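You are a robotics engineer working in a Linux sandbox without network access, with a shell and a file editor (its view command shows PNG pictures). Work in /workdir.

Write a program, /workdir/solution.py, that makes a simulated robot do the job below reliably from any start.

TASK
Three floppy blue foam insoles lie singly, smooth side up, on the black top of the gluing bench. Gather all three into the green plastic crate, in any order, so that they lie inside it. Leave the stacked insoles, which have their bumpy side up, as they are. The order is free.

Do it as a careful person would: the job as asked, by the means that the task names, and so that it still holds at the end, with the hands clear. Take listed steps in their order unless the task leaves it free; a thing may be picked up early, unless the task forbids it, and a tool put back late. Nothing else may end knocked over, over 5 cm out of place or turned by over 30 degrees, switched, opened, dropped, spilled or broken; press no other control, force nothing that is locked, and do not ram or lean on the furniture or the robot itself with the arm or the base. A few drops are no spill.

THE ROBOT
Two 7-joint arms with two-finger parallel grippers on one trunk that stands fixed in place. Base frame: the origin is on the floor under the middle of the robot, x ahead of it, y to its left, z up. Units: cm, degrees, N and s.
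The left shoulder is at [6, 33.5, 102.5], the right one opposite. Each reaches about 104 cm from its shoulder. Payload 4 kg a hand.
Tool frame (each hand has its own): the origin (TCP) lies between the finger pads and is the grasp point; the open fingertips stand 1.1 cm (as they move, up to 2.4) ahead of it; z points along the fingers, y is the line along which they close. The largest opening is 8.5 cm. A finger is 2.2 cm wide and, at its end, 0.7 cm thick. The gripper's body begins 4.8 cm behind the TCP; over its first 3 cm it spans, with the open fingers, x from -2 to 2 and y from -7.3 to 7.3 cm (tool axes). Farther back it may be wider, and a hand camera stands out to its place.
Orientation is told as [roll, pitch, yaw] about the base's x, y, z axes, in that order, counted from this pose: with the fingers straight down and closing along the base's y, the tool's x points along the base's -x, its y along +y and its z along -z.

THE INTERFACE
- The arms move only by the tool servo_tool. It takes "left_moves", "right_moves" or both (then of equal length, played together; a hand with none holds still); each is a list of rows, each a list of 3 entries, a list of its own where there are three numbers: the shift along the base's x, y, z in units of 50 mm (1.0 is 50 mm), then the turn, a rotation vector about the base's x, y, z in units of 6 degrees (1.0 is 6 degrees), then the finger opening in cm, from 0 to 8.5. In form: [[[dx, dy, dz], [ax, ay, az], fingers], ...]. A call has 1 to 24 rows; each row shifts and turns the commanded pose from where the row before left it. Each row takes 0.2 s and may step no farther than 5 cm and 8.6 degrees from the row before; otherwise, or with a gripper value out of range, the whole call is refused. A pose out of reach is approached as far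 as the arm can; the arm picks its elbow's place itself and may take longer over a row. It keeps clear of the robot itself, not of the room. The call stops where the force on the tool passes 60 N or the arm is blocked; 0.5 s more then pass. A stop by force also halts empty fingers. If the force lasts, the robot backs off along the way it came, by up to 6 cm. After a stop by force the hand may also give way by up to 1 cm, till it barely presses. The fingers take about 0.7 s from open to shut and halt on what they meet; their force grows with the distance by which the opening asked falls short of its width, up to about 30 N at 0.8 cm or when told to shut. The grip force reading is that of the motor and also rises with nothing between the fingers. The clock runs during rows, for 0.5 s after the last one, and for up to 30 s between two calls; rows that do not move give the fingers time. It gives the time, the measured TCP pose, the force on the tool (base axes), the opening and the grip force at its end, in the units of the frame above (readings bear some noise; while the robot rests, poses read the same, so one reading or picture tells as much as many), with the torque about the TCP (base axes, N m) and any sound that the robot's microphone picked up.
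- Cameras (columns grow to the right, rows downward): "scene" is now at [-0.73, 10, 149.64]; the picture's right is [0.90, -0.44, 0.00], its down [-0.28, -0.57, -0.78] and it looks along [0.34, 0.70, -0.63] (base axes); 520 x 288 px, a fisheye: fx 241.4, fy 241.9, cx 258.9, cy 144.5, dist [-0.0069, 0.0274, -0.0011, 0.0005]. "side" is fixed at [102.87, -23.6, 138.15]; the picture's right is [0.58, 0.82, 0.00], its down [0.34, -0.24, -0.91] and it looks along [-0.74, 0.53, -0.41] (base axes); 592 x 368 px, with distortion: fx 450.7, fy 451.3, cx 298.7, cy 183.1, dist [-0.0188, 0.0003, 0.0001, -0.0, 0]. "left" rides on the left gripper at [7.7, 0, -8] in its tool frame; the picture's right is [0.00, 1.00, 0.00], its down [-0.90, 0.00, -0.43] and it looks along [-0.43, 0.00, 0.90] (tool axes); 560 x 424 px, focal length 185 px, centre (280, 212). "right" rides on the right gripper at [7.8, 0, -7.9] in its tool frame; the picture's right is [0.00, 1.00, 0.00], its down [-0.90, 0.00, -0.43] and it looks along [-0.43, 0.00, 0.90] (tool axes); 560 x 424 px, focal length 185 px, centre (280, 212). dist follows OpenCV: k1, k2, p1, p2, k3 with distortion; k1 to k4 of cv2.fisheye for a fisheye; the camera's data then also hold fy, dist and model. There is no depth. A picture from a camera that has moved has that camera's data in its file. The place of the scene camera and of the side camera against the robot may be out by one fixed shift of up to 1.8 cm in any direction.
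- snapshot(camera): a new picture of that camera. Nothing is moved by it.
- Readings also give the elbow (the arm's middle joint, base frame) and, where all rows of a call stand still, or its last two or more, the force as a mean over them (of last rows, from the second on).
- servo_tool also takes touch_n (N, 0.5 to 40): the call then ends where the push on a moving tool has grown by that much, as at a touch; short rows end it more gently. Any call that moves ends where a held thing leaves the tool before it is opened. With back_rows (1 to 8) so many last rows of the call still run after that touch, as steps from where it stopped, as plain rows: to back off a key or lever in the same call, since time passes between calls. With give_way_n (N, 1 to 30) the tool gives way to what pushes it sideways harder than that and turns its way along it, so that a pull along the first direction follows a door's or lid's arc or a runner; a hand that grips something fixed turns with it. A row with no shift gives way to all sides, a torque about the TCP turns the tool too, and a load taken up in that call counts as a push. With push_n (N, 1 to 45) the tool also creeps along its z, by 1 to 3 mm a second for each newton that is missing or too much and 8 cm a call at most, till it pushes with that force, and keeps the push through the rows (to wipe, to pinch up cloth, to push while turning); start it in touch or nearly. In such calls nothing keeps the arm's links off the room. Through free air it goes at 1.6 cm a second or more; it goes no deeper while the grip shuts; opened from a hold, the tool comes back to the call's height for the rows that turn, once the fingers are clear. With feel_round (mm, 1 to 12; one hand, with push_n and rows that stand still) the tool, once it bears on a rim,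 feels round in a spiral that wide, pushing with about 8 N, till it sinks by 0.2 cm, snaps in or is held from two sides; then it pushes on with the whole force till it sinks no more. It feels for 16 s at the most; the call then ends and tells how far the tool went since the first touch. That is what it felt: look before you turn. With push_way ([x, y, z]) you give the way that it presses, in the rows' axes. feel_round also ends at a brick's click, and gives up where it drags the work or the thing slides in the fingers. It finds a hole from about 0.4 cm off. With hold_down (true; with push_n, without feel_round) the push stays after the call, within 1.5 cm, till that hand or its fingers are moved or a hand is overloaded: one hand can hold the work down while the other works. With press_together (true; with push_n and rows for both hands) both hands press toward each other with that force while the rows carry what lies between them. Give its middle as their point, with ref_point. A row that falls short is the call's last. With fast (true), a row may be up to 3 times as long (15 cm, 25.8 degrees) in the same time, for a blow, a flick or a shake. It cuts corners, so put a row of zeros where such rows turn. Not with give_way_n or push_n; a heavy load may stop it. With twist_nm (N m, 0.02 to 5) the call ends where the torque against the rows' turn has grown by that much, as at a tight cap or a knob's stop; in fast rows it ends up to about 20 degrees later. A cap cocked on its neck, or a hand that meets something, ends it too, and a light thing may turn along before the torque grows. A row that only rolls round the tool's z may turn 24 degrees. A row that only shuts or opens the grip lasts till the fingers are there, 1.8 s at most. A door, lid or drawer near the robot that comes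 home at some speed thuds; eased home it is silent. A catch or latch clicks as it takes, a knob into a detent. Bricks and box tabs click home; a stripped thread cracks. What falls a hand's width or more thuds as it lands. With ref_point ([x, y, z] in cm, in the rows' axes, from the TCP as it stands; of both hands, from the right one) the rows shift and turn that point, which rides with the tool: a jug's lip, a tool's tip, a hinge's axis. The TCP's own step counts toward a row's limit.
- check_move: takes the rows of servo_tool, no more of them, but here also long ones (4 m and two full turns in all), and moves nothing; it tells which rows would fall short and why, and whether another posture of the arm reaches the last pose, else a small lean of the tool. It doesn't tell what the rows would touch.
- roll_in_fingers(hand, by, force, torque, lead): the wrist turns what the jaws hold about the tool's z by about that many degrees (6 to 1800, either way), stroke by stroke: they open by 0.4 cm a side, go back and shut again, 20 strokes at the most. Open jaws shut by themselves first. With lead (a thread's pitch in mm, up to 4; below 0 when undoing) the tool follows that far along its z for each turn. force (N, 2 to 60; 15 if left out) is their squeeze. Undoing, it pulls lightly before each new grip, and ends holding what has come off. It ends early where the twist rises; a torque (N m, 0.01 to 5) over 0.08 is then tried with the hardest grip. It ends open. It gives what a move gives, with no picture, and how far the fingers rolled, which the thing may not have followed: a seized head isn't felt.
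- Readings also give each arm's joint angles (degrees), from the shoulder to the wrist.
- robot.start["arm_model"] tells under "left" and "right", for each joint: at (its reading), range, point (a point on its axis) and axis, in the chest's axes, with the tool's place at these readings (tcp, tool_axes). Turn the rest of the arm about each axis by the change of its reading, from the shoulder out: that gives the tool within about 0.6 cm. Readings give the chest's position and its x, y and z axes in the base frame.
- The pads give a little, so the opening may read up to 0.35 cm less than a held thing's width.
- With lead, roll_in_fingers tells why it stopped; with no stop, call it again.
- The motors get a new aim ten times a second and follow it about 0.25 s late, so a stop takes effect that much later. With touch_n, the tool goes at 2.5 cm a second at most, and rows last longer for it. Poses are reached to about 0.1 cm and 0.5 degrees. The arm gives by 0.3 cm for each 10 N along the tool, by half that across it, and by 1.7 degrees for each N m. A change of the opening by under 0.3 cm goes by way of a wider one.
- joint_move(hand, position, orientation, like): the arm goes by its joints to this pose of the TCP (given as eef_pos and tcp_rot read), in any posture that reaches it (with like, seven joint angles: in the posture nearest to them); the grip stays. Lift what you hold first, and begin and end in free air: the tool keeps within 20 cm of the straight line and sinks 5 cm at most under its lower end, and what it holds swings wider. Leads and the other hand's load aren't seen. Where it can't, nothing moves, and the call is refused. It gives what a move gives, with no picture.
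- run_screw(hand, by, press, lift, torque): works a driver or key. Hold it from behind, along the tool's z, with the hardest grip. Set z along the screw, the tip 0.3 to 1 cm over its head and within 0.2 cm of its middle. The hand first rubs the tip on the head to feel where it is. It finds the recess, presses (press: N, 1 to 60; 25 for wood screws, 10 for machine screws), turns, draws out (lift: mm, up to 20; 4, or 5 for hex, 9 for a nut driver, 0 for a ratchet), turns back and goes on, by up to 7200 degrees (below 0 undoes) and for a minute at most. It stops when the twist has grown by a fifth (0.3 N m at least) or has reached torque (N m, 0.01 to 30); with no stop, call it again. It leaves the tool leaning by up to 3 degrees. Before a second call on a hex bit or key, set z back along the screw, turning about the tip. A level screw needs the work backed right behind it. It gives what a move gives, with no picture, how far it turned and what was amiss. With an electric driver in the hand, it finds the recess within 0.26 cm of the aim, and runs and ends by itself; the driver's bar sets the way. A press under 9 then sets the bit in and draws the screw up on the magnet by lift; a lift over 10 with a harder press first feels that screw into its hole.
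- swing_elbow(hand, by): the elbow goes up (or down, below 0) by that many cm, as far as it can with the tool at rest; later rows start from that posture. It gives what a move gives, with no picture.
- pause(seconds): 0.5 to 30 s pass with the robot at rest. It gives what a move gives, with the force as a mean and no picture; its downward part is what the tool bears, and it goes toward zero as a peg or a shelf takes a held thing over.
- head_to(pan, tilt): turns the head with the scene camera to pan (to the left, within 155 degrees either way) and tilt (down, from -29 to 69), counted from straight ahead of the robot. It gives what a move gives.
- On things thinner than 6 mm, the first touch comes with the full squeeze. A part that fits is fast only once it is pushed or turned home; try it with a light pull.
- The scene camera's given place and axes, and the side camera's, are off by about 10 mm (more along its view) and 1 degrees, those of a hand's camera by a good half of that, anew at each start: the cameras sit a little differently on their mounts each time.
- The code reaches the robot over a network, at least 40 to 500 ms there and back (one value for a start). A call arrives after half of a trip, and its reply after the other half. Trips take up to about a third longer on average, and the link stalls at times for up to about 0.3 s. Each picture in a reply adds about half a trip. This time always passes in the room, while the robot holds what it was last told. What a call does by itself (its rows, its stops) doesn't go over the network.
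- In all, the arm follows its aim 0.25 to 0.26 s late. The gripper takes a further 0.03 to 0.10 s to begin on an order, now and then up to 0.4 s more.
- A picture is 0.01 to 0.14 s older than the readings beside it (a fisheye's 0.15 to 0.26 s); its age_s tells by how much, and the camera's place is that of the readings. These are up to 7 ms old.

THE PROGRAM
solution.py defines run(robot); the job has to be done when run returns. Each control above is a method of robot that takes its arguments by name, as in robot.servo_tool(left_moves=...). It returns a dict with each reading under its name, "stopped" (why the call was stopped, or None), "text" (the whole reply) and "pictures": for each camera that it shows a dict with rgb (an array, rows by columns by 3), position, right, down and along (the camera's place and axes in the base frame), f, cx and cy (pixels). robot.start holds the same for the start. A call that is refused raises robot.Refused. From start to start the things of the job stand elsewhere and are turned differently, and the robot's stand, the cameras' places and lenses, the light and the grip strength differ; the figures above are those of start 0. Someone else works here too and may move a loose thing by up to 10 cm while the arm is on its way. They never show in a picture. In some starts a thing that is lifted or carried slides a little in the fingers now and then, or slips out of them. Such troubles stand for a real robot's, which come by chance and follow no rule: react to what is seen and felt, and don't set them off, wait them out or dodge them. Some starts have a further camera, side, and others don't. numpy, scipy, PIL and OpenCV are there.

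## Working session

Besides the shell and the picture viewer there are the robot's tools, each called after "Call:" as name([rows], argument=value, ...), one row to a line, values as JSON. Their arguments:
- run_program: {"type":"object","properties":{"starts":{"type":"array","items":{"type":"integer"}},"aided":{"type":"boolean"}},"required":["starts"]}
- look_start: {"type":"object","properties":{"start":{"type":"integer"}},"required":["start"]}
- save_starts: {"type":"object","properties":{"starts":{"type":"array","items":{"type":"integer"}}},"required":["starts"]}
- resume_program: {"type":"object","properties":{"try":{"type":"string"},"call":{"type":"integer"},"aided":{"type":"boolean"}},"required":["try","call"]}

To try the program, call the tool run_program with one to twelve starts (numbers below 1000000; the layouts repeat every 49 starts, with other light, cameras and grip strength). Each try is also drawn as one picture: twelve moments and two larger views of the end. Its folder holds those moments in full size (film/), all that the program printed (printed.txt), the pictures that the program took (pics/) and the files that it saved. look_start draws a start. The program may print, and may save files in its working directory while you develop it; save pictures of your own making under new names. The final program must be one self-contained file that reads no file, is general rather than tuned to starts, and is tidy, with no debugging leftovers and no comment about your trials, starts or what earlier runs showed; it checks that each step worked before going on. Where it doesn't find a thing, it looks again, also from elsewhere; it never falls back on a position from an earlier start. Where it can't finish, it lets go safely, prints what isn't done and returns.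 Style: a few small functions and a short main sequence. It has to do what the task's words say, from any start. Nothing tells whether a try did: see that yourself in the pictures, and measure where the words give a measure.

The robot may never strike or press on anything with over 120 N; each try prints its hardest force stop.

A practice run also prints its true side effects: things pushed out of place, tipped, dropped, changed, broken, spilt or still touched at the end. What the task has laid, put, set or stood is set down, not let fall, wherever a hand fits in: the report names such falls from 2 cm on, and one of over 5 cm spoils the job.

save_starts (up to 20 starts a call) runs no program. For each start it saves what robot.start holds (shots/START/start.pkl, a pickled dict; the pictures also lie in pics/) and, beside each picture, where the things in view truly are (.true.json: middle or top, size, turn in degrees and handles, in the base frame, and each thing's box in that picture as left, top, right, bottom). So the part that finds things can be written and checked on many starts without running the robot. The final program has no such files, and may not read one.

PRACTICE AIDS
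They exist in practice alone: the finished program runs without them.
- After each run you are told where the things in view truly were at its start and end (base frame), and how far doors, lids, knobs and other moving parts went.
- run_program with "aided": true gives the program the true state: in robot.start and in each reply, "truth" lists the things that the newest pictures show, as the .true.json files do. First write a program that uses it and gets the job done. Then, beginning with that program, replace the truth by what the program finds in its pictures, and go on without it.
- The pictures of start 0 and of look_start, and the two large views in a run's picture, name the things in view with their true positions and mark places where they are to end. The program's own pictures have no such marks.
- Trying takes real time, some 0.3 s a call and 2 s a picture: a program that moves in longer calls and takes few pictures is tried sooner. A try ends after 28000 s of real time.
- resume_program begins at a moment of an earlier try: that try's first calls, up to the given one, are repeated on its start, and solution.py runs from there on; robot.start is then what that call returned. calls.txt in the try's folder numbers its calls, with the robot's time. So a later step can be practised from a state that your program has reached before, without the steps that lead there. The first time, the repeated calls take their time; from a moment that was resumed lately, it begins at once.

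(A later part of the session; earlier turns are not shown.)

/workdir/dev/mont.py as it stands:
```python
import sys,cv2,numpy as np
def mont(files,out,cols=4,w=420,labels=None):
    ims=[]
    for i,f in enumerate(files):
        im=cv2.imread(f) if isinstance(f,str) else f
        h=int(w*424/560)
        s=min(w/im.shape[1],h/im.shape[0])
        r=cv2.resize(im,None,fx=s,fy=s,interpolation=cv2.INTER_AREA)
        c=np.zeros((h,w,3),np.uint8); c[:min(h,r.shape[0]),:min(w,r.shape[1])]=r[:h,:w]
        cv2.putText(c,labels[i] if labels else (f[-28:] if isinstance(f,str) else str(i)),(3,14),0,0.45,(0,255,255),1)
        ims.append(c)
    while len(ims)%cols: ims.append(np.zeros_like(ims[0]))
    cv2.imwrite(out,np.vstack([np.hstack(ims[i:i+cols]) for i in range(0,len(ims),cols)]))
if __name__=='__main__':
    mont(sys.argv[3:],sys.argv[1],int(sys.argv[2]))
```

View /workdir/dev/m1.png

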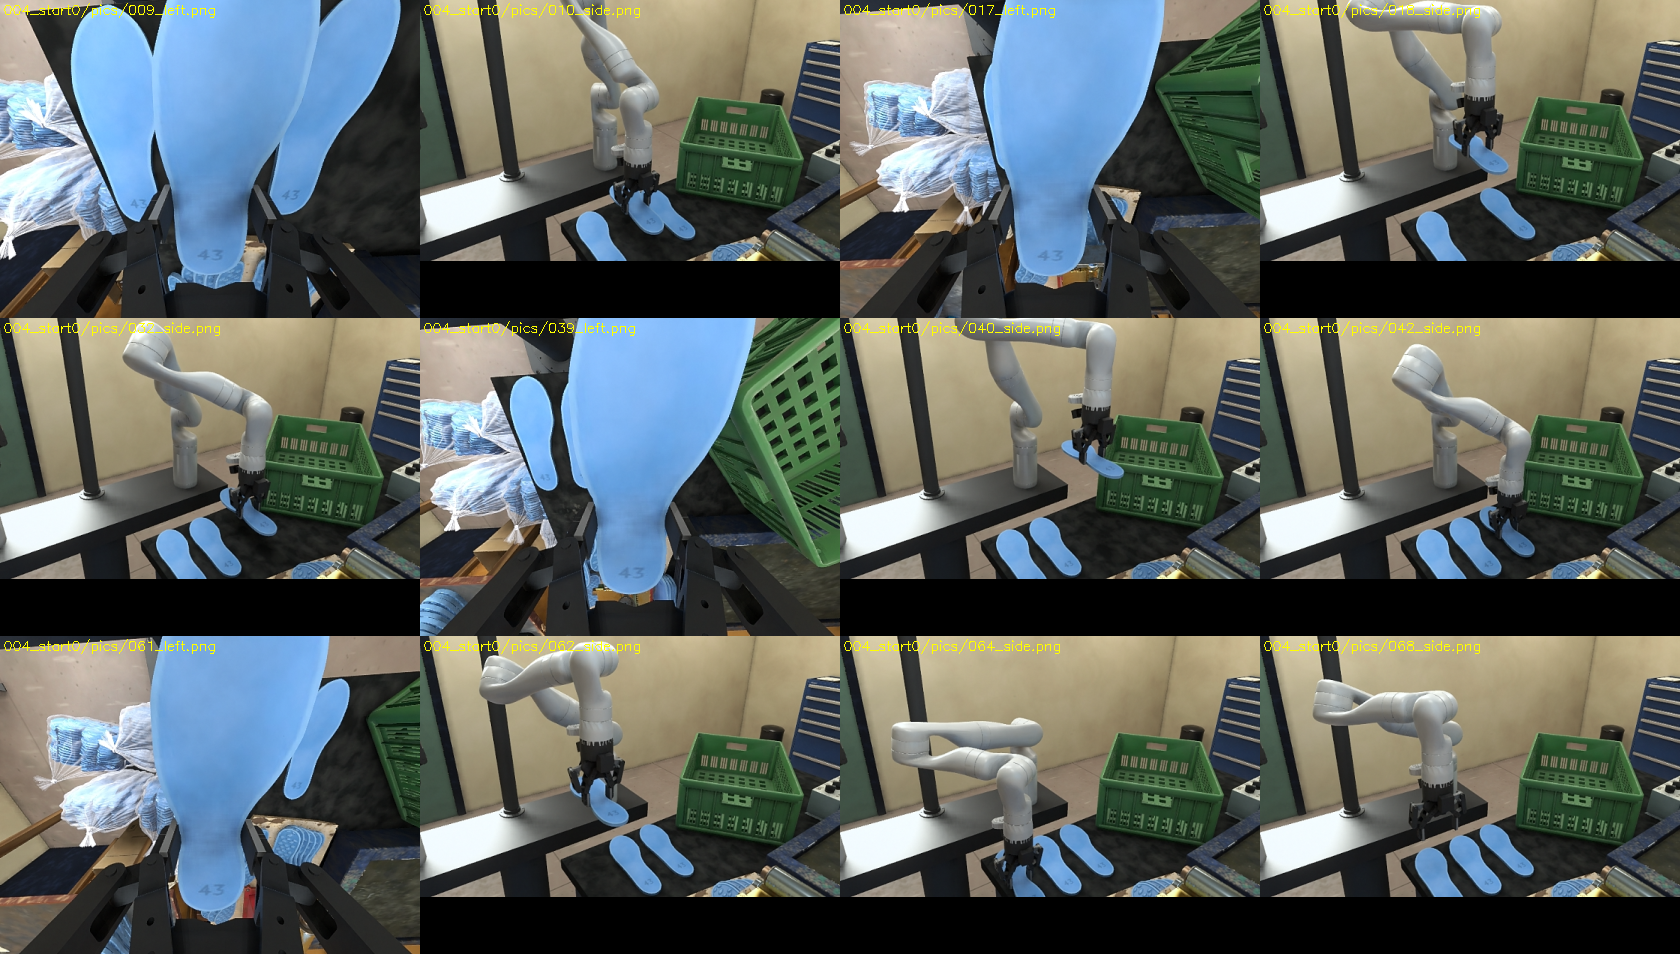

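```bash
cd /workdir; python3 - <<'E'
import pickle,numpy as np
for s in range(0,30,2):
    d=pickle.load(open(f'shots/{s}/start.pkl','rb'))
    c=d['pictures']['left']; R=np.diag([-1,1,-1.])
    print(s,d['left_joint angles'],d['right_joint angles'],np.round(R@(c['position']-d['left_eef_pos']),1),np.round(R@c['along'],2),c['f'],c['rgb'].shape,c.get('dist'))
E
cat > dev/exp3.py <<'E'
import numpy as np, cv2, pickle
from scipy.spatial.transform import Rotation as Rot
DOWN = np.diag([-1.0, 1.0, -1.0])
def rpy(r,p,y): return Rot.from_euler('xyz',[r,p,y],degrees=True).as_matrix() @ DOWN
def wrap(a): return (a+180)%360-180
def fwd(w):
    sn=0.656-(8.5-w)/2/5.7
    return 5.7*(np.sqrt(1-sn*sn)-0.755)
class Arm:
    def __init__(s, robot, side):
        s.robot, s.side = robot, side
        s.last = robot.start; s.grip = 8.5
        s.sh=np.array([6,33.5 if side=='left' else -33.5])
    def get(s,k): return np.array(s.last[s.side+'_'+k],float)
    def show(s,tag=''):
        r=s.last
        print(tag,'t',r['clock'],'p',s.get('eef_pos'),'rot',s.get('tcp_rot'),'F',s.get('wrist_force'),'w',s.get('grip_width'),'gf',s.get('grip_force'),'j',s.get('joint angles'),'el',s.get('elbow'),'stop',r['stopped'])
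    def az(s,p): return np.degrees(np.arctan2(p[1]-s.sh[1],p[0]-s.sh[0]))
    def twist(s,p,yaw): return wrap(yaw-s.az(p)-180)
    def go(s,p=None,yaw=None,grip=None,step=4.0,n=1,**kw):
        p0=s.get('eef_pos'); r0=s.get('tcp_rot'); y0=r0[2]
        p=p0 if p is None else np.array(p,float); yaw=y0 if yaw is None else yaw
        g0=s.grip
        if grip is not None: s.grip=grip
        turn=s.twist(p,yaw)-s.twist(p0,y0)+wrap(s.az(p)-s.az(p0))
        n=int(max(n,np.ceil(np.linalg.norm(p-p0)/step),np.ceil(abs(turn)/8)))
        Rs=[rpy(r0[0]*(1-t),r0[1]*(1-t),y0+turn*t) for t in np.linspace(0,1,n+1)]
        rows=[[((p-p0)/n/5).tolist(),(Rot.from_matrix(Rs[i+1]@Rs[i].T).as_rotvec(degrees=True)/6).tolist(),float(g0+(s.grip-g0)*(i+1)/n)] for i in range(n)]
        for i in range(0,n,24):
            s.last=s.robot.servo_tool(**{s.side+'_moves':rows[i:i+24]},**kw)
            if s.last['stopped']: print('STOP',s.last['text'].split('\n')[-2:]); break
        return s.last
LOG=[]
def run(robot):
    a=Arm(robot,'left'); b=Arm(robot,'right')
    known={}
    def snap(tag,cam='left'):
        r=robot.snapshot(camera=cam)
        LOG.append(dict(tag=tag,pic=r['pictures'][cam],truth=r.get('truth'),pos=a.get('eef_pos'),rot=a.get('tcp_rot'),w=a.get('grip_width'),keys=list(r)))
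        ins=[t for t in r['truth'] if '43' in t['name']]
        cr=[t for t in r['truth'] if 'crate' in t['name'] and 'top' in t]
        if cr: known['crate']=cr[0]
        print('  SEE',tag,[t['centre'] for t in ins],[(t['top'],t['yaw']) for t in cr])
        return ins
    def grasp(t):
        c=np.array(t['corners']); m=np.array(t['centre'])
        v=(c[0]+c[3]-c[1]-c[2])/2; th=np.degrees(np.arctan2(v[1],v[0]))+5
        e=np.array([np.cos(np.radians(th)),np.sin(np.radians(th))]); n=np.array([-e[1],e[0]])
        return m[:2]+2.7*e-0.9*n, th+180
    def inside(t):
        c=known['crate']; d=np.array(t['centre'][:2])-c['top'][:2]; y=np.radians(c['yaw'])
        return abs(d@[np.cos(y),np.sin(y)])<25 and abs(d@[-np.sin(y),np.cos(y)])<17
    b.go([36,-36,114],0); b.show('parked')
    ins=[t for t in robot.start['truth'] if '43' in t['name']]
    m=np.mean([t['centre'] for t in ins],0)
    for tw,z in [(150,104),(75,100),(0,104)]:
        a.go([m[0],m[1],z],a.az(m)+180+tw); a.show('survey'); snap('survey')
    c=known['crate']['top']; d=np.array(c[:2])-a.sh; d*=min(1,55/np.linalg.norm(d)); q=a.sh+d
    a.go([q[0],q[1],112],a.az(q)+180); a.show('crate'); snap('crate')
    slots=[0,12,-12]
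    for k in range(6):
        a.go([m[0],m[1],104],a.az(m)+180,grip=8.5); ins=[t for t in snap('bench') if not inside(t)]
        if not ins: break
        t=min(ins,key=lambda t:t['centre'][1]); p,yaw=grasp(t)
        for z in (98,84,77):
            a.go([*p,z],yaw); ins=snap('hover%d'%z)
            t=min(ins,key=lambda u:np.linalg.norm(np.array(u['centre'])-t['centre'])); p,yaw=grasp(t)
        a.go([*p,75],yaw)
        a.go([*p,72.5],yaw,touch_n=4,step=0.4); a.show('touch'); z=a.get('eef_pos')[2]
        a.go([*p,z+0.05+fwd(5.6)],yaw,grip=5.3,n=4); a.show('grip')
        a.go([*p,80],yaw); a.show('lift'); snap('lift')
        if a.get('grip_width')<5.45: continue
        a.go([*p,98],yaw); a.show('lift'); snap('high')
        if a.get('grip_width')<5.45: continue
        for zz in (98,98):
            c=known['crate']; y=np.radians(c['yaw']); u=np.array([np.cos(y),np.sin(y)])
            q=np.array(c['top'][:2])+slots[0]*u
            yaw=min([c['yaw']+90,c['yaw']-90],key=lambda w:abs(a.twist(q,w)))
            q=q-1.8*np.array([np.cos(np.radians(yaw)),np.sin(np.radians(yaw))])
            a.go([*q,zz],yaw); a.show('over'); snap('over')
            if a.get('grip_width')<5.45: break
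        if a.get('grip_width')<5.45: continue
        a.go([*q,75.9],yaw,step=3); a.show('down'); snap('down')
        a.go([*q,75.5],yaw,grip=7.8,n=4); a.show('open')
        a.go([*q,104],yaw); snap('placed'); slots=slots[1:]+slots[:1]
    pickle.dump(LOG,open('log.pkl','wb'))
E
cp dev/exp3.py solution.py
```

```text
0 [-0.8, 6.9, 33.0, 75.9, -3.8, 98.3, -146.9] [42.5, 34.8, -0.5, 39.7, 0.3, 105.5, 137.2] [ 7.7 -0.  -7.9] [-0.43  0.    0.9 ] 184.8 (424, 560, 3) None
2 [-41.4, -5.4, -12.2, 87.4, -1.2, 97.9, -150.9] [52.4, 28.6, 1.0, 45.2, -0.5, 106.0, 128.4] [ 7.7  0.  -7.9] [-0.43 -0.    0.9 ] 184.8 (424, 560, 3) None
4 [-22.7, -3.4, 1.4, 78.3, 0.1, 105.2, -155.8] [42.4, 34.7, -0.4, 39.4, 0.2, 105.9, 137.3] [ 7.7 -0.  -7.9] [-0.43  0.    0.9 ] 184.8 (424, 560, 3) None
6 [-15.2, -0.3, -0.7, 85.1, 0.0, 95.2, -165.5] [49.1, 23.1, 1.7, 56.3, -0.7, 100.5, 132.2] [ 7.7 -0.  -8. ] [-0.43 -0.    0.9 ] 184.8 (424, 560, 3) None
8 [-99.2, -9.6, -60.0, 89.8, -8.3, 95.0, -141.2] [46.3, 20.1, -0.1, 69.7, 0.0, 90.1, 133.7] [ 7.6  0.  -7.9] [-0.43  0.    0.9 ] 184.8 (424, 560, 3) None
10 [-0.7, 3.9, 21.1, 76.2, -1.3, 100.1, -158.3] [-105.9, -12.4, -85.8, 89.8, -12.4, 91.0, -160.0] [ 7.7  0.  -8. ] [-0.43 -0.    0.9 ] 184.8 (424, 560, 3) None
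12 [-20.4, 11.5, 21.1, 82.1, -4.1, 87.2, -138.6] [49.3, 23.2, 0.7, 65.1, -0.3, 91.7, 131.3] [ 7.7  0.  -7.9] [-0.43  0.    0.9 ] 184.8 (424, 560, 3) None
14 [-27.5, 8.2, -50.5, 79.4, 6.4, 95.3, 157.9] [33.0, 8.9, -4.6, 79.0, 0.7, 92.2, 142.4] [ 7.7  0.1 -7.9] [-0.43  0.    0.9 ] 184.8 (424, 560, 3) None
16 [-38.2, -4.3, -10.4, 80.5, -0.8, 103.7, -152.4] [46.0, 37.8, 0.4, 40.5, -0.2, 101.6, 134.2] [ 7.7 -0.  -8. ] [-0.43 -0.    0.9 ] 184.8 (424, 560, 3) None
18 [0.7, 5.8, 34.7, 84.6, -3.3, 90.6, -146.2] [48.2, 25.8, 1.0, 40.3, -0.5, 113.8, 132.5] [ 7.8 -0.  -8. ] [-0.43 -0.    0.9 ] 184.8 (424, 560, 3) None
20 [-0.4, 13.6, 31.2, 80.5, -7.0, 87.9, -148.9] [47.6, 21.8, 0.8, 58.0, -0.3, 100.1, 133.0] [ 7.6 -0.  -8. ] [-0.43 -0.    0.9 ] 184.8 (424, 560, 3) None
22 [-4.1, 9.8, 20.2, 79.5, -3.4, 91.2, -156.1] [47.3, 24.4, 2.0, 40.7, -0.9, 114.8, 134.1] [ 7.7  0.  -7.9] [-0.43 -0.    0.9 ] 184.8 (424, 560, 3) None
24 [-18.2, -1.6, 0.0, 80.8, 0.0, 100.8, -161.8] [50.3, 22.4, 4.8, 57.1, -1.9, 100.5, 133.8] [ 7.8 -0.  -8. ] [-0.43 -0.    0.9 ] 184.8 (424, 560, 3) None
26 [-4.3, 6.3, 27.4, 83.9, -2.9, 90.5, -148.4] [44.8, 36.1, 0.1, 43.7, 0.0, 100.1, 135.1] [ 7.7  0.  -8. ] [-0.43 -0.    0.9 ] 184.8 (424, 560, 3) None
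28 [-12.5, -1.6, 6.1, 78.2, 0.2, 103.4, -161.4] [42.2, 34.4, -0.5, 40.3, 0.3, 105.3, 137.5] [ 7.7 -0.  -8. ] [-0.43 -0.    0.9 ] 184.8 (424, 560, 3) None
```

Call:
run_program(starts=[0,1,5,6,7,8,9,11], aided=true)

```text
start 0: the program ran to its end; ended at 109 s after 84 calls; force stops 0; side effects: none; picture: runs/005_start0/film.png
truly, at the start (base frame, cm): size 43 right insole middle [39.4, 23.0, 72.5]; spare crate top [31.9, 77.8, 73.2], turned -52.0 degrees; size 43 right insole middle [39.4, 35.0, 72.5]; size 43 right insole middle [39.4, 11.0, 72.5]
truly, at the end (base frame, cm): size 43 right insole middle [38.2, 68.3, 73.7]; spare crate top [31.9, 77.8, 73.2], turned -52.0 degrees; size 43 right insole middle [23.4, 87.0, 73.7]; size 43 right insole middle [30.8, 77.7, 73.7]
truly, parts that move: gluer switch turns from -45 (shut) to 45 (open) degrees: -45 at the start, -45 to -45 on the way, -45 at the end; belt switch turns from -45 (shut) to 45 (open) degrees: -45 at the start, -45 to -45 on the way, -45 at the end; belt speed dial turns from -45 (shut) to 45 (open) degrees: -45 at the start, -45 to -45 on the way, -45 at the end; glue roller turns from 0 (shut) to 360 (open) degrees: 0 at the start, 0 to 0 on the way, 0 at the end
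2]', "stopped in row 7 (left hand): the force on the tool changed by as much as was asked; the commanded pose now lies on the row's line, as far along as the tool got"]
touch t 88.7 p [42.1  33.95 73.1 ] rot [ 1.000e-01 -1.000e-01  1.765e+02] F [-0.5 -1.3  0.9] w 8.52 gf 0.2 j [ -2.6  41.   -1.2 123.1   2.6  16.1   2.7] el [ 33.28  34.93 134.18] stop stopped in row 7 (left hand): the force on the tool changed by as much as was asked; the commanded pose now lies on the row's line, as far along as the tool got
grip t 90.0 p [41.95 33.98 74.01] rot [ 0.000e+00 -1.000e-01  1.766e+02] F [ 0.  -0.2  0.3] w 5.69 gf 13.4 j [ -2.6  39.4  -1.2 123.4   2.6  17.2   2.7] el [ 32.76  34.97 134.97] stop None
lift t 91.0 p [42.04 33.93 80.02] rot [  0.    0.4 176.6] F [ 1.1  0.8 -1. ] w 5.66 gf 12.6 j [ -3.1  30.4  -1.9 122.    2.1  27.3   3. ] el [ 27.15  34.74 138.89] stop None
  SEE lift [[38.2, 68.3, 73.7], [39.3, 34.7, 78.3], [30.8, 77.7, 73.7]] [([31.9, 77.8, 73.2], -52.0)]
lift t 92.8 p [42.12 34.03 97.95] rot [2.000e-01 1.000e-01 1.766e+02] F [ 0.6  0.4 -0.9] w 5.66 gf 12.6 j [ -4.5  11.6  -3.  106.5   0.4  61.9   4.8] el [ 14.57  34.06 143.56] stop None
  SEE high [[38.2, 68.3, 73.7], [39.4, 34.7, 96.3], [30.8, 77.7, 73.7]] [([31.9, 77.8, 73.2], -52.0)]
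over t 96.5 p [25.93 88.14 98.02] rot [   0.    -0.3 -142.3] F [ 0.6  0.1 -0.3] w 5.66 gf 13.1 j [-60.6  41.8  21.1  58.7 -13.9  81.9  41.1] el [ 19.48  57.64 133.53] stop None
  SEE over [[38.2, 68.3, 73.7], [23.3, 86.9, 96.3], [30.8, 77.7, 73.7]] [([31.9, 77.8, 73.2], -52.0)]
over t 97.5 p [25.91 88.49 98.07] rot [  -0.4    0.3 -141.9] F [-0.2 -0.1  0.1] w 5.66 gf 13.0 j [-60.6  41.7  21.2  58.9 -14.   81.2  40.8] el [ 19.19  57.56 133.39] stop None
  SEE over [[38.2, 68.3, 73.7], [23.4, 87.2, 96.3], [30.8, 77.7, 73.7]] [([31.9, 77.8, 73.2], -52.0)]
down t 99.8 p [25.87 88.32 75.85] rot [-1.000e-01 -1.000e-01 -1.418e+02] F [ 0.8 -0.2  0.3] w 5.66 gf 12.5 j [-61.6  55.5  17.   74.8 -17.6  52.3  44.2] el [ 21.67  63.65 126.06] stop None
  SEE down [[38.2, 68.3, 73.7], [23.3, 87.0, 74.2], [30.8, 77.7, 73.7]] [([31.9, 77.8, 73.2], -52.0)]
open t 101.4 p [25.99 88.27 75.5 ] rot [   0.4   -0.2 -142.2] F [-0.4  0.   0.8] w 7.82 gf 0.0 j [-61.9  56.   16.7  74.3 -17.7  52.7  44.6] el [ 22.13  63.95 125.73] stop None
  SEE placed [[38.2, 68.3, 73.7], [23.4, 87.0, 73.7], [30.8, 77.7, 73.7]] [([31.9, 77.8, 73.2], -52.0)]
  SEE bench [[38.2, 68.3, 73.7], [23.4, 87.0, 73.7], [30.8, 77.7, 73.7]] [([31.9, 77.8, 73.2], -52.0)]

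start 1: the program ran to its end; ended at 134 s after 84 calls; force stops 0; side effects: none; picture: runs/005_start1/film.png
truly, at the start (base frame, cm): size 43 right insole middle [39.4, 18.0, 72.5]; spare crate top [29.4, 74.8, 73.2], turned -54.0 degrees; size 43 right insole middle [39.4, 30.0, 72.5]; size 43 right insole middle [39.4, 6.0, 72.5]
truly, at the end (base frame, cm): size 43 right insole middle [35.5, 65.0, 73.7]; spare crate top [29.4, 74.8, 73.2], turned -54.0 degrees; size 43 right insole middle [21.1, 84.4, 73.7]; size 43 right insole middle [28.2, 74.7, 73.7]
truly, parts that move: gluer switch turns from -45 (shut) to 45 (open) degrees: -45 at the start, -45 to -45 on the way, -45 at the end; belt switch turns from -45 (shut) to 45 (open) degrees: -45 at the start, -45 to -45 on the way, -45 at the end; belt speed dial turns from -45 (shut) to 45 (open) degrees: -45 at the start, -45 to -45 on the way, -45 at the end; glue roller turns from 0 (shut) to 360 (open) degrees: 0 at the start, 0 to 0 on the way, 0 at the end; pressure roller turns from 0 (shut) to 360 (open) degrees: 0 at the start, 0 to 0 on the way, 0 at the end
topped in row 7 (left hand): the force on the tool changed by as much as was asked; the commanded pose now lies on the row's line, as far along as the tool got"]
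touch t 108.5 p [41.97 28.97 73.12] rot [0.000e+00 1.000e-01 1.765e+02] F [-0.6 -0.4  1. ] w 8.41 gf 0.1 j [-17.5  47.  -33.7 122.2  58.2  28.5 -58.2] el [ 34.7   42.74 131.27] stop stopped in row 7 (left hand): the force on the tool changed by as much as was asked; the commanded pose now lies on the row's line, as far along as the tool got
grip t 110.2 p [41.95 28.96 74.16] rot [0.000e+00 1.000e-01 1.764e+02] F [-0.6 -0.3 -0.6] w 5.72 gf 12.7 j [-18.6  45.9 -35.4 122.2  56.3  29.9 -56.6] el [ 34.06  43.43 131.73] stop None
lift t 111.6 p [41.97 29.07 80.06] rot [  0.2  -0.3 176.4] F [0.1 0.4 0.6] w 5.72 gf 12.1 j [-25.4  39.7 -44.8 119.9  45.1  39.1 -46.5] el [ 29.55  44.8  135.03] stop None
  SEE lift [[35.5, 65.0, 73.7], [39.3, 29.8, 78.4], [28.2, 74.7, 73.7]] [([29.4, 74.8, 73.2], -54.0)]
lift t 114.0 p [42.35 28.69 97.92] rot [-1.000e-01 -1.000e-01  1.769e+02] F [ 0.6 -0.2  0.4] w 5.72 gf 11.8 j [-40.5  24.4 -65.  104.3  24.1  66.9 -29.2] el [ 18.49  44.48 140.72] stop None
  SEE high [[35.5, 65.0, 73.7], [39.7, 29.4, 96.3], [28.2, 74.7, 73.7]] [([29.4, 74.8, 73.2], -54.0)]
over t 118.2 p [23.65 85.39 98.17] rot [-2.000e-01  1.000e-01 -1.443e+02] F [ 1.4 -0.1 -0.4] w 5.68 gf 11.9 j [-93.9  43.9 -48.2  66.7  31.6  81.9  14.5] el [  3.22  61.54 133.19] stop None
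  SEE over [[35.5, 65.0, 73.7], [21.2, 84.3, 96.5], [28.2, 74.7, 73.7]] [([29.4, 74.8, 73.2], -54.0)]
over t 119.7 p [23.95 85.62 97.99] rot [   0.2    0.4 -143.9] F [ 0.3 -0.2 -0.5] w 5.68 gf 12.0 j [-93.7  44.3 -48.   66.2  31.4  81.8  14.2] el [  3.28  61.92 133.07] stop None
  SEE over [[35.5, 65.0, 73.7], [21.4, 84.6, 96.3], [28.2, 74.7, 73.7]] [([29.4, 74.8, 73.2], -54.0)]
down t 122.6 p [23.49 85.44 75.76] rot [   0.    -0.4 -143.8] F [0.  0.  0.3] w 5.68 gf 12.2 j [-92.4  59.  -39.9  81.7  42.4  55.2   5.1] el [  3.5   69.01 124.64] stop None
  SEE down [[35.5, 65.0, 73.7], [21.0, 84.4, 74.2], [28.2, 74.7, 73.7]] [([29.4, 74.8, 73.2], -54.0)]
open t 124.7 p [23.86 85.73 75.43] rot [-1.000e-01 -2.000e-01 -1.442e+02] F [0.4 0.3 0.2] w 7.84 gf 0.1 j [-91.9  59.6 -39.8  81.1  42.5  55.    5.4] el [  4.21  69.16 124.2 ] stop None
  SEE placed [[35.5, 65.0, 73.7], [21.1, 84.4, 73.7], [28.2, 74.7, 73.7]] [([29.4, 74.8, 73.2], -54.0)]
  SEE bench [[35.5, 65.0, 73.7], [21.1, 84.4, 73.7], [28.2, 74.7, 73.7]] [([29.4, 74.8, 73.2], -54.0)]

start 5: the program ran to its end; ended at 134 s after 84 calls; force stops 0; side effects: none; picture: runs/005_start5/film.png
truly, at the start (base frame, cm): size 43 right insole middle [39.4, 23.0, 72.5]; spare crate top [28.3, 76.7, 73.2], turned 17.0 degrees; size 43 right insole middle [39.4, 35.0, 72.5]; size 43 right insole middle [39.4, 11.0, 72.5]
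truly, at the end (base frame, cm): size 43 right insole middle [39.6, 79.3, 73.7]; spare crate top [28.3, 76.7, 73.2], turned 17.0 degrees; size 43 right insole middle [16.8, 72.1, 73.7]; size 43 right insole middle [28.2, 75.7, 73.7]
truly, parts that move: glue roller turns from 0 (shut) to 360 (open) degrees: 0 at the start, 0 to 0 on the way, 0 at the end; gluer switch turns from -45 (shut) to 45 (open) degrees: -45 at the start, -45 to -45 on the way, -45 at the end; belt switch turns from -45 (shut) to 45 (open) degrees: -45 at the start, -45 to -45 on the way, -45 at the end
, 76.7, 73.2], 17.0)]
STOP ['head pan, tilt: [32.8, 57.8]', "stopped in row 7 (left hand): the force on the tool changed by as much as was asked; the commanded pose now lies on the row's line, as far along as the tool got"]
touch t 108.9 p [42.09 33.98 73.08] rot [  0.    0.2 176.4] F [ 0.1 -0.6  1.8] w 8.52 gf 0.1 j [ -6.9  41.3  -7.1 123.3  16.9  16.1 -11.1] el [ 33.45  36.8  134.08] stop stopped in row 7 (left hand): the force on the tool changed by as much as was asked; the commanded pose now lies on the row's line, as far along as the tool got
grip t 110.5 p [42.06 33.94 74.02] rot [-1.000e-01  0.000e+00  1.767e+02] F [ 0.3 -0.3  0.7] w 5.7 gf 13.1 j [ -7.3  39.9  -7.7 123.   16.4  18.  -11. ] el [ 32.47  37.03 134.71] stop None
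lift t 111.9 p [42.03 34.03 79.99] rot [  0.    0.  176.7] F [ 0.1 -0.2 -1.2] w 5.63 gf 12.4 j [-10.9  31.4 -12.3 121.3  13.4  28.6  -8.2] el [ 27.25  37.76 138.43] stop None
  SEE lift [[39.6, 79.3, 73.7], [39.2, 34.8, 78.3], [28.2, 75.7, 73.7]] [([28.3, 76.7, 73.2], 17.0)]
lift t 114.1 p [42.02 33.88 97.97] rot [  0.   -0.2 176.2] F [-0.5  0.3 -0.1] w 5.63 gf 12.6 j [-16.1  12.5 -17.7 106.    4.3  62.3   0.6] el [ 14.34  36.1  143.52] stop None
  SEE high [[39.6, 79.3, 73.7], [39.3, 34.6, 96.3], [28.2, 75.7, 73.7]] [([28.3, 76.7, 73.2], 17.0)]
over t 119.0 p [16.41 74.86 97.95] rot [ -0.1   0.  -73.1] F [ 0.2  0.2 -0.5] w 5.63 gf 13.2 j [-60.7  20.7  21.4  94.8  -8.   66.1 -22.8] el [ 13.08  46.42 141.43] stop None
  SEE over [[39.6, 79.3, 73.7], [16.5, 72.0, 96.1], [28.2, 75.7, 73.7]] [([28.3, 76.7, 73.2], 17.0)]
over t 120.5 p [16.25 74.91 98.04] rot [ -0.1  -0.1 -73. ] F [-0.7  0.4  1.2] w 5.63 gf 12.9 j [-60.9  20.6  21.4  94.7  -8.   66.3 -22.6] el [ 12.9   46.05 141.87] stop None
  SEE over [[39.6, 79.3, 73.7], [16.4, 72.0, 96.2], [28.2, 75.7, 73.7]] [([28.3, 76.7, 73.2], 17.0)]
down t 123.3 p [16.4  74.86 75.91] rot [  0.    0.3 -73. ] F [0.2 0.8 0.3] w 5.63 gf 12.6 j [-66.1  41.4  14.6 110.1 -18.9  30.5 -13.4] el [ 16.84  58.93 133.84] stop None
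  SEE down [[39.6, 79.3, 73.7], [16.5, 71.9, 74.2], [28.2, 75.7, 73.7]] [([28.3, 76.7, 73.2], 17.0)]
open t 126.2 p [16.17 74.92 75.52] rot [  0.2  -0.1 -73. ] F [-0.2 -0.2 -0.5] w 7.89 gf 0.0 j [-67.   41.9  14.1 109.9 -19.1  30.5 -12.8] el [ 16.58  59.24 133.64] stop None
  SEE placed [[39.6, 79.3, 73.7], [16.8, 72.1, 73.7], [28.2, 75.7, 73.7]] [([28.3, 76.7, 73.2], 17.0)]
  SEE bench [[39.6, 79.3, 73.7], [16.8, 72.1, 73.7], [28.2, 75.7, 73.7]] [([28.3, 76.7, 73.2], 17.0)]

start 6: the program ran to its end; ended at 141 s after 84 calls; force stops 0; side effects: none; picture: runs/005_start6/film.png
truly, at the start (base frame, cm): size 43 right insole middle [39.4, 23.0, 72.5]; spare crate top [33.4, 75.3, 73.2], turned -12.0 degrees; size 43 right insole middle [39.4, 35.0, 72.5]; size 43 right insole middle [39.4, 11.0, 72.5]
truly, at the end (base frame, cm): size 43 right insole middle [44.4, 72.1, 73.7]; spare crate top [33.4, 75.3, 73.2], turned -12.0 degrees; size 43 right insole middle [20.9, 77.0, 73.7]; size 43 right insole middle [32.8, 74.4, 73.7]
truly, parts that move: glue roller turns from 0 (shut) to 360 (open) degrees: 0 at the start, 0 to 0 on the way, 0 at the end
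 72.1, 73.7], [39.4, 35.0, 72.5], [32.8, 74.4, 73.7]] []
STOP ['head pan, tilt: [58.4, 42.0]', "stopped in row 7 (left hand): the force on the tool changed by as much as was asked; the commanded pose now lies on the row's line, as far along as the tool got"]
touch t 114.7 p [42.07 33.93 73.09] rot [  0.    0.  176.5] F [ 1.  -0.5  0.7] w 8.52 gf 0.8 j [ -8.8  41.6  -9.8 123.1  22.8  17.  -16.9] el [ 33.6   37.74 133.77] stop stopped in row 7 (left hand): the force on the tool changed by as much as was asked; the commanded pose now lies on the row's line, as far along as the tool got
grip t 116.5 p [42.04 33.95 74.03] rot [-1.000e-01 -2.000e-01  1.766e+02] F [-1.2  0.4  0.4] w 5.71 gf 12.4 j [ -9.5  40.3 -10.8 122.8  22.1  19.  -16.4] el [ 32.65  38.06 135.02] stop None
lift t 117.9 p [42.04 33.96 80.02] rot [  0.2   0.  176. ] F [-0.1 -0.2  0.2] w 5.71 gf 12.2 j [-14.5  32.  -17.1 121.1  18.   29.4 -11.9] el [ 27.36  39.19 138.34] stop None
  SEE lift [[44.4, 72.1, 73.7], [39.3, 34.8, 78.3], [32.8, 74.4, 73.7]] []
lift t 120.4 p [42.   33.93 97.91] rot [ -0.2   0.  176.6] F [ 0.7  0.9 -0.4] w 5.71 gf 12.2 j [-21.2  13.  -23.9 106.2   6.1  62.1  -1.6] el [ 14.5   36.99 143.47] stop None
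  SEE high [[44.4, 72.1, 73.7], [39.3, 34.7, 96.2], [32.8, 74.4, 73.7]] []
over t 125.1 p [22.21 79.46 98.07] rot [   0.2    0.  -102.2] F [ 0.3  0.6 -0.9] w 5.71 gf 11.5 j [-64.7  27.7   9.9  82.4  -5.   70.3  -2.6] el [ 13.93  50.98 139.7 ] stop None
  SEE over [[44.4, 72.1, 73.7], [20.9, 76.9, 96.3], [32.8, 74.4, 73.7]] []
over t 127.5 p [21.91 79.65 98.06] rot [ 1.000e-01  1.000e-01 -1.017e+02] F [-0.7 -0.5 -0.7] w 5.71 gf 11.8 j [-65.   27.8  10.1  82.2  -5.1  70.3  -2.6] el [ 13.8   51.07 139.53] stop None
  SEE over [[44.4, 72.1, 73.7], [20.6, 77.1, 96.2], [32.8, 74.4, 73.7]] [([33.4, 75.3, 73.2], -12.0)]
down t 130.6 p [22.11 79.56 75.91] rot [  -0.4    0.  -102.2] F [ 2.1 -0.1 -0.5] w 5.71 gf 11.6 j [-67.   45.8   6.   96.9  -6.4  37.7  -1.5] el [ 17.12  61.21 131.8 ] stop None
  SEE down [[44.4, 72.1, 73.7], [20.8, 77.0, 74.2], [32.8, 74.4, 73.7]] [([33.4, 75.3, 73.2], -12.0)]
open t 132.8 p [21.95 79.58 75.51] rot [ 0.000e+00 -1.000e-01 -1.019e+02] F [-1.1 -0.4 -0.3] w 7.8 gf 0.0 j [-67.6  46.2   5.7  97.   -6.7  37.2  -1.1] el [ 17.1   61.25 131.48] stop None
  SEE placed [[44.4, 72.1, 73.7], [20.9, 77.0, 73.7], [32.8, 74.4, 73.7]] [([33.4, 75.3, 73.2], -12.0)]
  SEE bench [[44.4, 72.1, 73.7], [20.9, 77.0, 73.7], [32.8, 74.4, 73.7]] [([33.4, 75.3, 73.2], -12.0)]

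start 7: the program crashed; ended at 23 s after 8 calls; force stops 0; side effects: none; picture: runs/005_start7/film.png
truly, at the start (base frame, cm): size 43 right insole middle [39.4, 23.0, 72.5]; spare crate top [29.9, 75.1, 73.2], turned 166.0 degrees; size 43 right insole middle [39.4, 35.0, 72.5]; size 43 right insole middle [39.4, 11.0, 72.5]
truly, at the end (base frame, cm): size 43 right insole middle [39.4, 23.0, 72.5]; size 43 right insole middle [39.4, 35.0, 72.5]; size 43 right insole middle [39.4, 11.0, 72.5]
parked t 11.3 p [ 35.81 -36.04 113.84] rot [-0.2  0.1  0. ] F [-0.6  1.1  0.5] w 8.52 gf 0.0 j [  19.8   -2.8   24.2   92.1    1.4   90.5 -175.7] el [  4.39 -34.51 144.88] stop None
survey t 14.2 p [ 39.56  22.83 104.01] rot [  0.1   0.  -47.6] F [-0.2 -0.5  0.9] w 8.51 gf 0.0 j [  15.5    6.9   -1.4  100.3    0.3   72.8 -149.4] el [ 10.96  31.88 144.04] stop None
  SEE survey [[39.4, 23.0, 72.5], [39.4, 35.0, 72.5], [39.4, 11.0, 72.5]] []
survey t 18.6 p [ 39.28  23.1  100.09] rot [ 1.000e-01 -1.000e-01 -1.223e+02] F [-0.1  0.8 -0.3] w 8.51 gf 0.0 j [  9.5   8.6  -7.8 106.    1.2  65.4 -75.3] el [ 12.23  32.64 144.08] stop None
  SEE survey [[39.4, 23.0, 72.5], [39.4, 35.0, 72.5], [39.4, 11.0, 72.5]] []
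survey t 21.9 p [ 39.28  23.07 103.86] rot [  0.    0.2 162.5] F [-0.8  0.4 -0.1] w 8.51 gf 0.1 j [  3.4   7.  -14.7 100.8   1.9  72.3  -1. ] el [ 11.23  33.19 144.51] stop None
  SEE survey [[39.4, 23.0, 72.5], [39.4, 35.0, 72.5], [39.4, 11.0, 72.5]] []
Traceback (most recent call last):
  File "solution.py", line 58, in run
    c=known['crate']['top']; d=np.array(c[:2])-a.sh; d*=min(1,55/np.linalg.norm(d)); q=a.sh+d
      ~~~~~^^^^^^^^^
KeyError: 'crate'

start 8: the program crashed; ended at 19 s after 8 calls; force stops 0; side effects: none; picture: runs/005_start8/film.png
truly, at the start (base frame, cm): size 43 right insole middle [39.4, 23.0, 72.5]; spare crate top [28.1, 74.1, 73.2], turned -19.0 degrees; size 43 right insole middle [39.4, 35.0, 72.5]; size 43 right insole middle [39.4, 11.0, 72.5]
truly, at the end (base frame, cm): size 43 right insole middle [39.4, 23.0, 72.5]; size 43 right insole middle [39.4, 35.0, 72.5]; size 43 right insole middle [39.4, 11.0, 72.5]
parked t 10.7 p [ 35.81 -36.09 113.77] rot [-0.2  0.   0.1] F [-0.4  0.6  0.4] w 8.54 gf 0.0 j [  21.3   -3.    25.6   92.4    1.5   90.3 -175.5] el [  4.46 -34.19 144.3 ] stop None
survey t 12.9 p [ 39.53  23.05 104.09] rot [  0.2   0.1 -47.4] F [-0.3 -0.2 -0.2] w 8.51 gf 0.0 j [-107.8  -18.8 -103.    98.9  -18.6   77.3 -124.3] el [  9.12  19.29 142.02] stop None
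  SEE survey [[39.4, 23.0, 72.5], [39.4, 35.0, 72.5], [39.4, 11.0, 72.5]] []
survey t 16.0 p [39.33 22.93 99.88] rot [  -0.4   -0.2 -122.7] F [-0.2  0.2  0.2] w 8.51 gf 0.1 j [-120.6  -15.2 -122.6  104.7  -13.7   68.1  -55. ] el [ 10.46  22.15 142.99] stop None
  SEE survey [[39.4, 23.0, 72.5], [39.4, 35.0, 72.5], [39.4, 11.0, 72.5]] []
survey t 19.0 p [ 39.4   22.96 104.03] rot [3.000e-01 1.000e-01 1.624e+02] F [ 0.  -0.2  0. ] w 8.51 gf 0.0 j [-128.    -9.7 -134.    99.7   -7.5   73.6   13.3] el [  9.13  26.21 143.99] stop None
  SEE survey [[39.4, 23.0, 72.5], [39.4, 35.0, 72.5], [39.4, 11.0, 72.5]] []
Traceback (most recent call last):
  File "solution.py", line 58, in run
    c=known['crate']['top']; d=np.array(c[:2])-a.sh; d*=min(1,55/np.linalg.norm(d)); q=a.sh+d
      ~~~~~^^^^^^^^^
KeyError: 'crate'

start 9: the program ran to its end; ended at 94 s after 84 calls; force stops 0; side effects: none; picture: runs/005_start9/film.png
truly, at the start (base frame, cm): size 43 right insole middle [39.4, 23.0, 72.5]; spare crate top [31.7, 78.7, 73.2], turned -42.0 degrees; size 43 right insole middle [39.4, 35.0, 72.5]; size 43 right insole middle [39.4, 11.0, 72.5]
truly, at the end (base frame, cm): size 43 right insole middle [41.2, 62.7, 74.3]; spare crate top [31.7, 78.7, 73.2], turned -42.0 degrees; size 43 right insole middle [26.7, 69.2, 74.4]; size 43 right insole middle [37.8, 66.4, 73.7]
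truly, parts that move: glue roller turns from 0 (shut) to 360 (open) degrees: 0 at the start, 0 to 0 on the way, 0 at the end
 hand): the force on the tool changed by as much as was asked; the commanded pose now lies on the row's line, as far along as the tool got"]
touch t 79.3 p [42.11 33.85 73.09] rot [-1.000e-01 -2.000e-01  1.767e+02] F [-0.8 -0.1  0.7] w 8.5 gf 0.3 j [-138.3  -71.4 -102.4  121.6  -79.6   70.    79.3] el [ 35.07   5.36 115.45] stop stopped in row 7 (left hand): the force on the tool changed by as much as was asked; the commanded pose now lies on the row's line, as far along as the tool got
grip t 80.7 p [42.03 33.86 73.98] rot [0.000e+00 1.000e-01 1.766e+02] F [-0.3 -0.6  0.3] w 5.88 gf 11.8 j [-138.   -70.3 -101.4  122.   -78.5   70.3   79.4] el [ 34.7    5.15 116.19] stop None
lift t 82.2 p [42.04 33.96 80.04] rot [1.000e-01 2.000e-01 1.762e+02] F [ 1.3 -1.1 -0.4] w 5.67 gf 12.8 j [-135.8  -63.6  -94.7  120.3  -69.    73.3   75.8] el [ 32.23   5.53 120.69] stop None
  SEE lift [[41.0, 62.7, 74.2], [39.2, 34.8, 78.3], [37.7, 66.4, 73.7]] []
lift t 84.1 p [42.05 33.96 98.08] rot [-3.000e-01 -1.000e-01  1.767e+02] F [ 0.5  0.7 -0.7] w 5.67 gf 13.0 j [-128.7  -49.3  -76.5  105.   -47.3   89.9   62.1] el [ 25.39   7.07 129.59] stop None
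  SEE high [[41.0, 62.7, 74.2], [39.2, 34.8, 96.3], [37.7, 66.4, 73.7]] [([31.7, 78.7, 73.2], -42.0)]
over t 86.5 p [33.19 60.66 97.87] rot [   0.     0.  -158.4] F [ 0.3 -0.9 -0.4] w 5.67 gf 12.9 j [-175.4  -43.4  -87.6  100.7  -43.6   83.9   72.9] el [ 35.08  29.45 132.76] stop None
  SEE over [[41.0, 62.7, 74.2], [30.3, 60.2, 96.1], [37.7, 66.4, 73.7]] [([31.7, 78.7, 73.2], -42.0)]
over t 87.5 p [33.26 60.76 98.  ] rot [  -0.2    0.4 -158.5] F [ 0.2 -0.6  0.2] w 5.67 gf 12.5 j [-175.4  -40.1  -91.2  100.8  -41.    80.7   70. ] el [ 33.11  29.35 134.45] stop None
  SEE over [[41.0, 62.7, 74.2], [30.3, 60.4, 96.2], [37.7, 66.4, 73.7]] [([31.7, 78.7, 73.2], -42.0)]
down t 88.4 p [33.3  60.87 97.9 ] rot [  -0.2    0.4 -158.5] F [-0.9 -0.4 -0.3] w 5.67 gf 12.5 j [-175.6  -40.3  -91.3  100.7  -41.1   80.7   70.1] el [ 33.51  29.59 134.01] stop None
  SEE down [[41.0, 62.7, 74.2], [30.4, 60.5, 96.1], [37.7, 66.4, 73.7]] [([31.7, 78.7, 73.2], -42.0)]
open t 89.8 p [33.27 60.99 97.82] rot [  -0.4    0.4 -158.4] F [ 0.6 -0.8 -0.5] w 5.82 gf 10.9 j [-175.6  -42.5  -88.7  100.8  -43.2   82.4   72.3] el [ 34.59  29.44 132.88] stop None
  SEE placed [[41.2, 62.7, 74.3], [26.7, 69.2, 74.4], [37.8, 66.4, 73.7]] [([31.7, 78.7, 73.2], -42.0)]
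  SEE bench [[41.2, 62.7, 74.3], [26.7, 69.2, 74.4], [37.8, 66.4, 73.7]] [([31.7, 78.7, 73.2], -42.0)]

start 11: the program crashed; ended at 19 s after 8 calls; force stops 0; side effects: none; picture: runs/005_start11/film.png
truly, at the start (base frame, cm): size 43 right insole middle [39.4, 18.0, 72.5]; spare crate top [29.0, 83.7, 73.2], turned -31.0 degrees; size 43 right insole middle [39.4, 30.0, 72.5]; size 43 right insole middle [39.4, 6.0, 72.5]
truly, at the end (base frame, cm): size 43 right insole middle [39.4, 18.0, 72.5]; size 43 right insole middle [39.4, 30.0, 72.5]; size 43 right insole middle [39.4, 6.0, 72.5]
parked t 11.1 p [ 35.96 -35.82 113.82] rot [0.2 0.1 0.1] F [0.4 0.  0.1] w 8.51 gf 0.1 j [  18.5   -2.6   23.2   92.     0.8   90.5 -175.3] el [  4.55 -34.02 144.42] stop None
survey t 13.3 p [ 39.21  18.16 104.16] rot [ -0.3   0.3 -54.7] F [ 0.2  0.1 -0.3] w 8.51 gf 0.2 j [-102.1  -24.9  -98.3   96.2  -24.8   81.3 -118.1] el [  8.54  14.89 140.56] stop None
  SEE survey [[39.4, 18.0, 72.5], [39.4, 30.0, 72.5], [39.4, 6.0, 72.5]] []
survey t 16.1 p [39.67 17.82 99.84] rot [   0.2   -0.4 -130.1] F [0.4 0.  0.4] w 8.51 gf 0.0 j [-114.7  -18.7 -121.4  101.7  -17.5   69.3  -51.7] el [ 10.68  19.67 142.2 ] stop None
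  SEE survey [[39.4, 18.0, 72.5], [39.4, 30.0, 72.5], [39.4, 6.0, 72.5]] []
survey t 18.9 p [ 39.32  18.07 103.96] rot [1.000e-01 2.000e-01 1.549e+02] F [-0.5  0.1  0. ] w 8.51 gf 0.1 j [-122.8  -12.1 -135.    97.2   -9.    74.2   14.7] el [  9.63  24.29 143.48] stop None
  SEE survey [[39.4, 18.0, 72.5], [39.4, 30.0, 72.5], [39.4, 6.0, 72.5]] []
Traceback (most recent call last):
  File "solution.py", line 58, in run
    c=known['crate']['top']; d=np.array(c[:2])-a.sh; d*=min(1,55/np.linalg.norm(d)); q=a.sh+d
      ~~~~~^^^^^^^^^
KeyError: 'crate'
```

```bash
cd /workdir; ls runs/005_start0; python3 - <<'E'
import pickle,sys
sys.path.insert(0,'dev')
from mont import mont
L=pickle.load(open('runs/005_start5/log.pkl','rb'))
print(L[0]['keys'], {k:v for k,v in L[0]['pic'].items() if k!='rgb'})
sel=L[:13]+L[-4:-1]
mont([l['pic']['rgb'][...,::-1].copy() for l in sel],'dev/m1.png',4,labels=[l['tag'] for l in sel])
E
```

```text
calls.txt
film
film.png
log.pkl
pics
printed.txt
solution.py
['stopped', 'text', 'taken', 'truth', 'pictures'] {'position': array([ 34.28,  28.66, 111.93]), 'right': array([ 0.7327,  0.6806, -0.0046]), 'down': array([ 0.616 , -0.6602,  0.4298]), 'along': array([ 0.2896, -0.3177, -0.9029]), 'f': 184.8, 'cx': 280.0, 'cy': 212.0, 'age_s': 0.026}
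```

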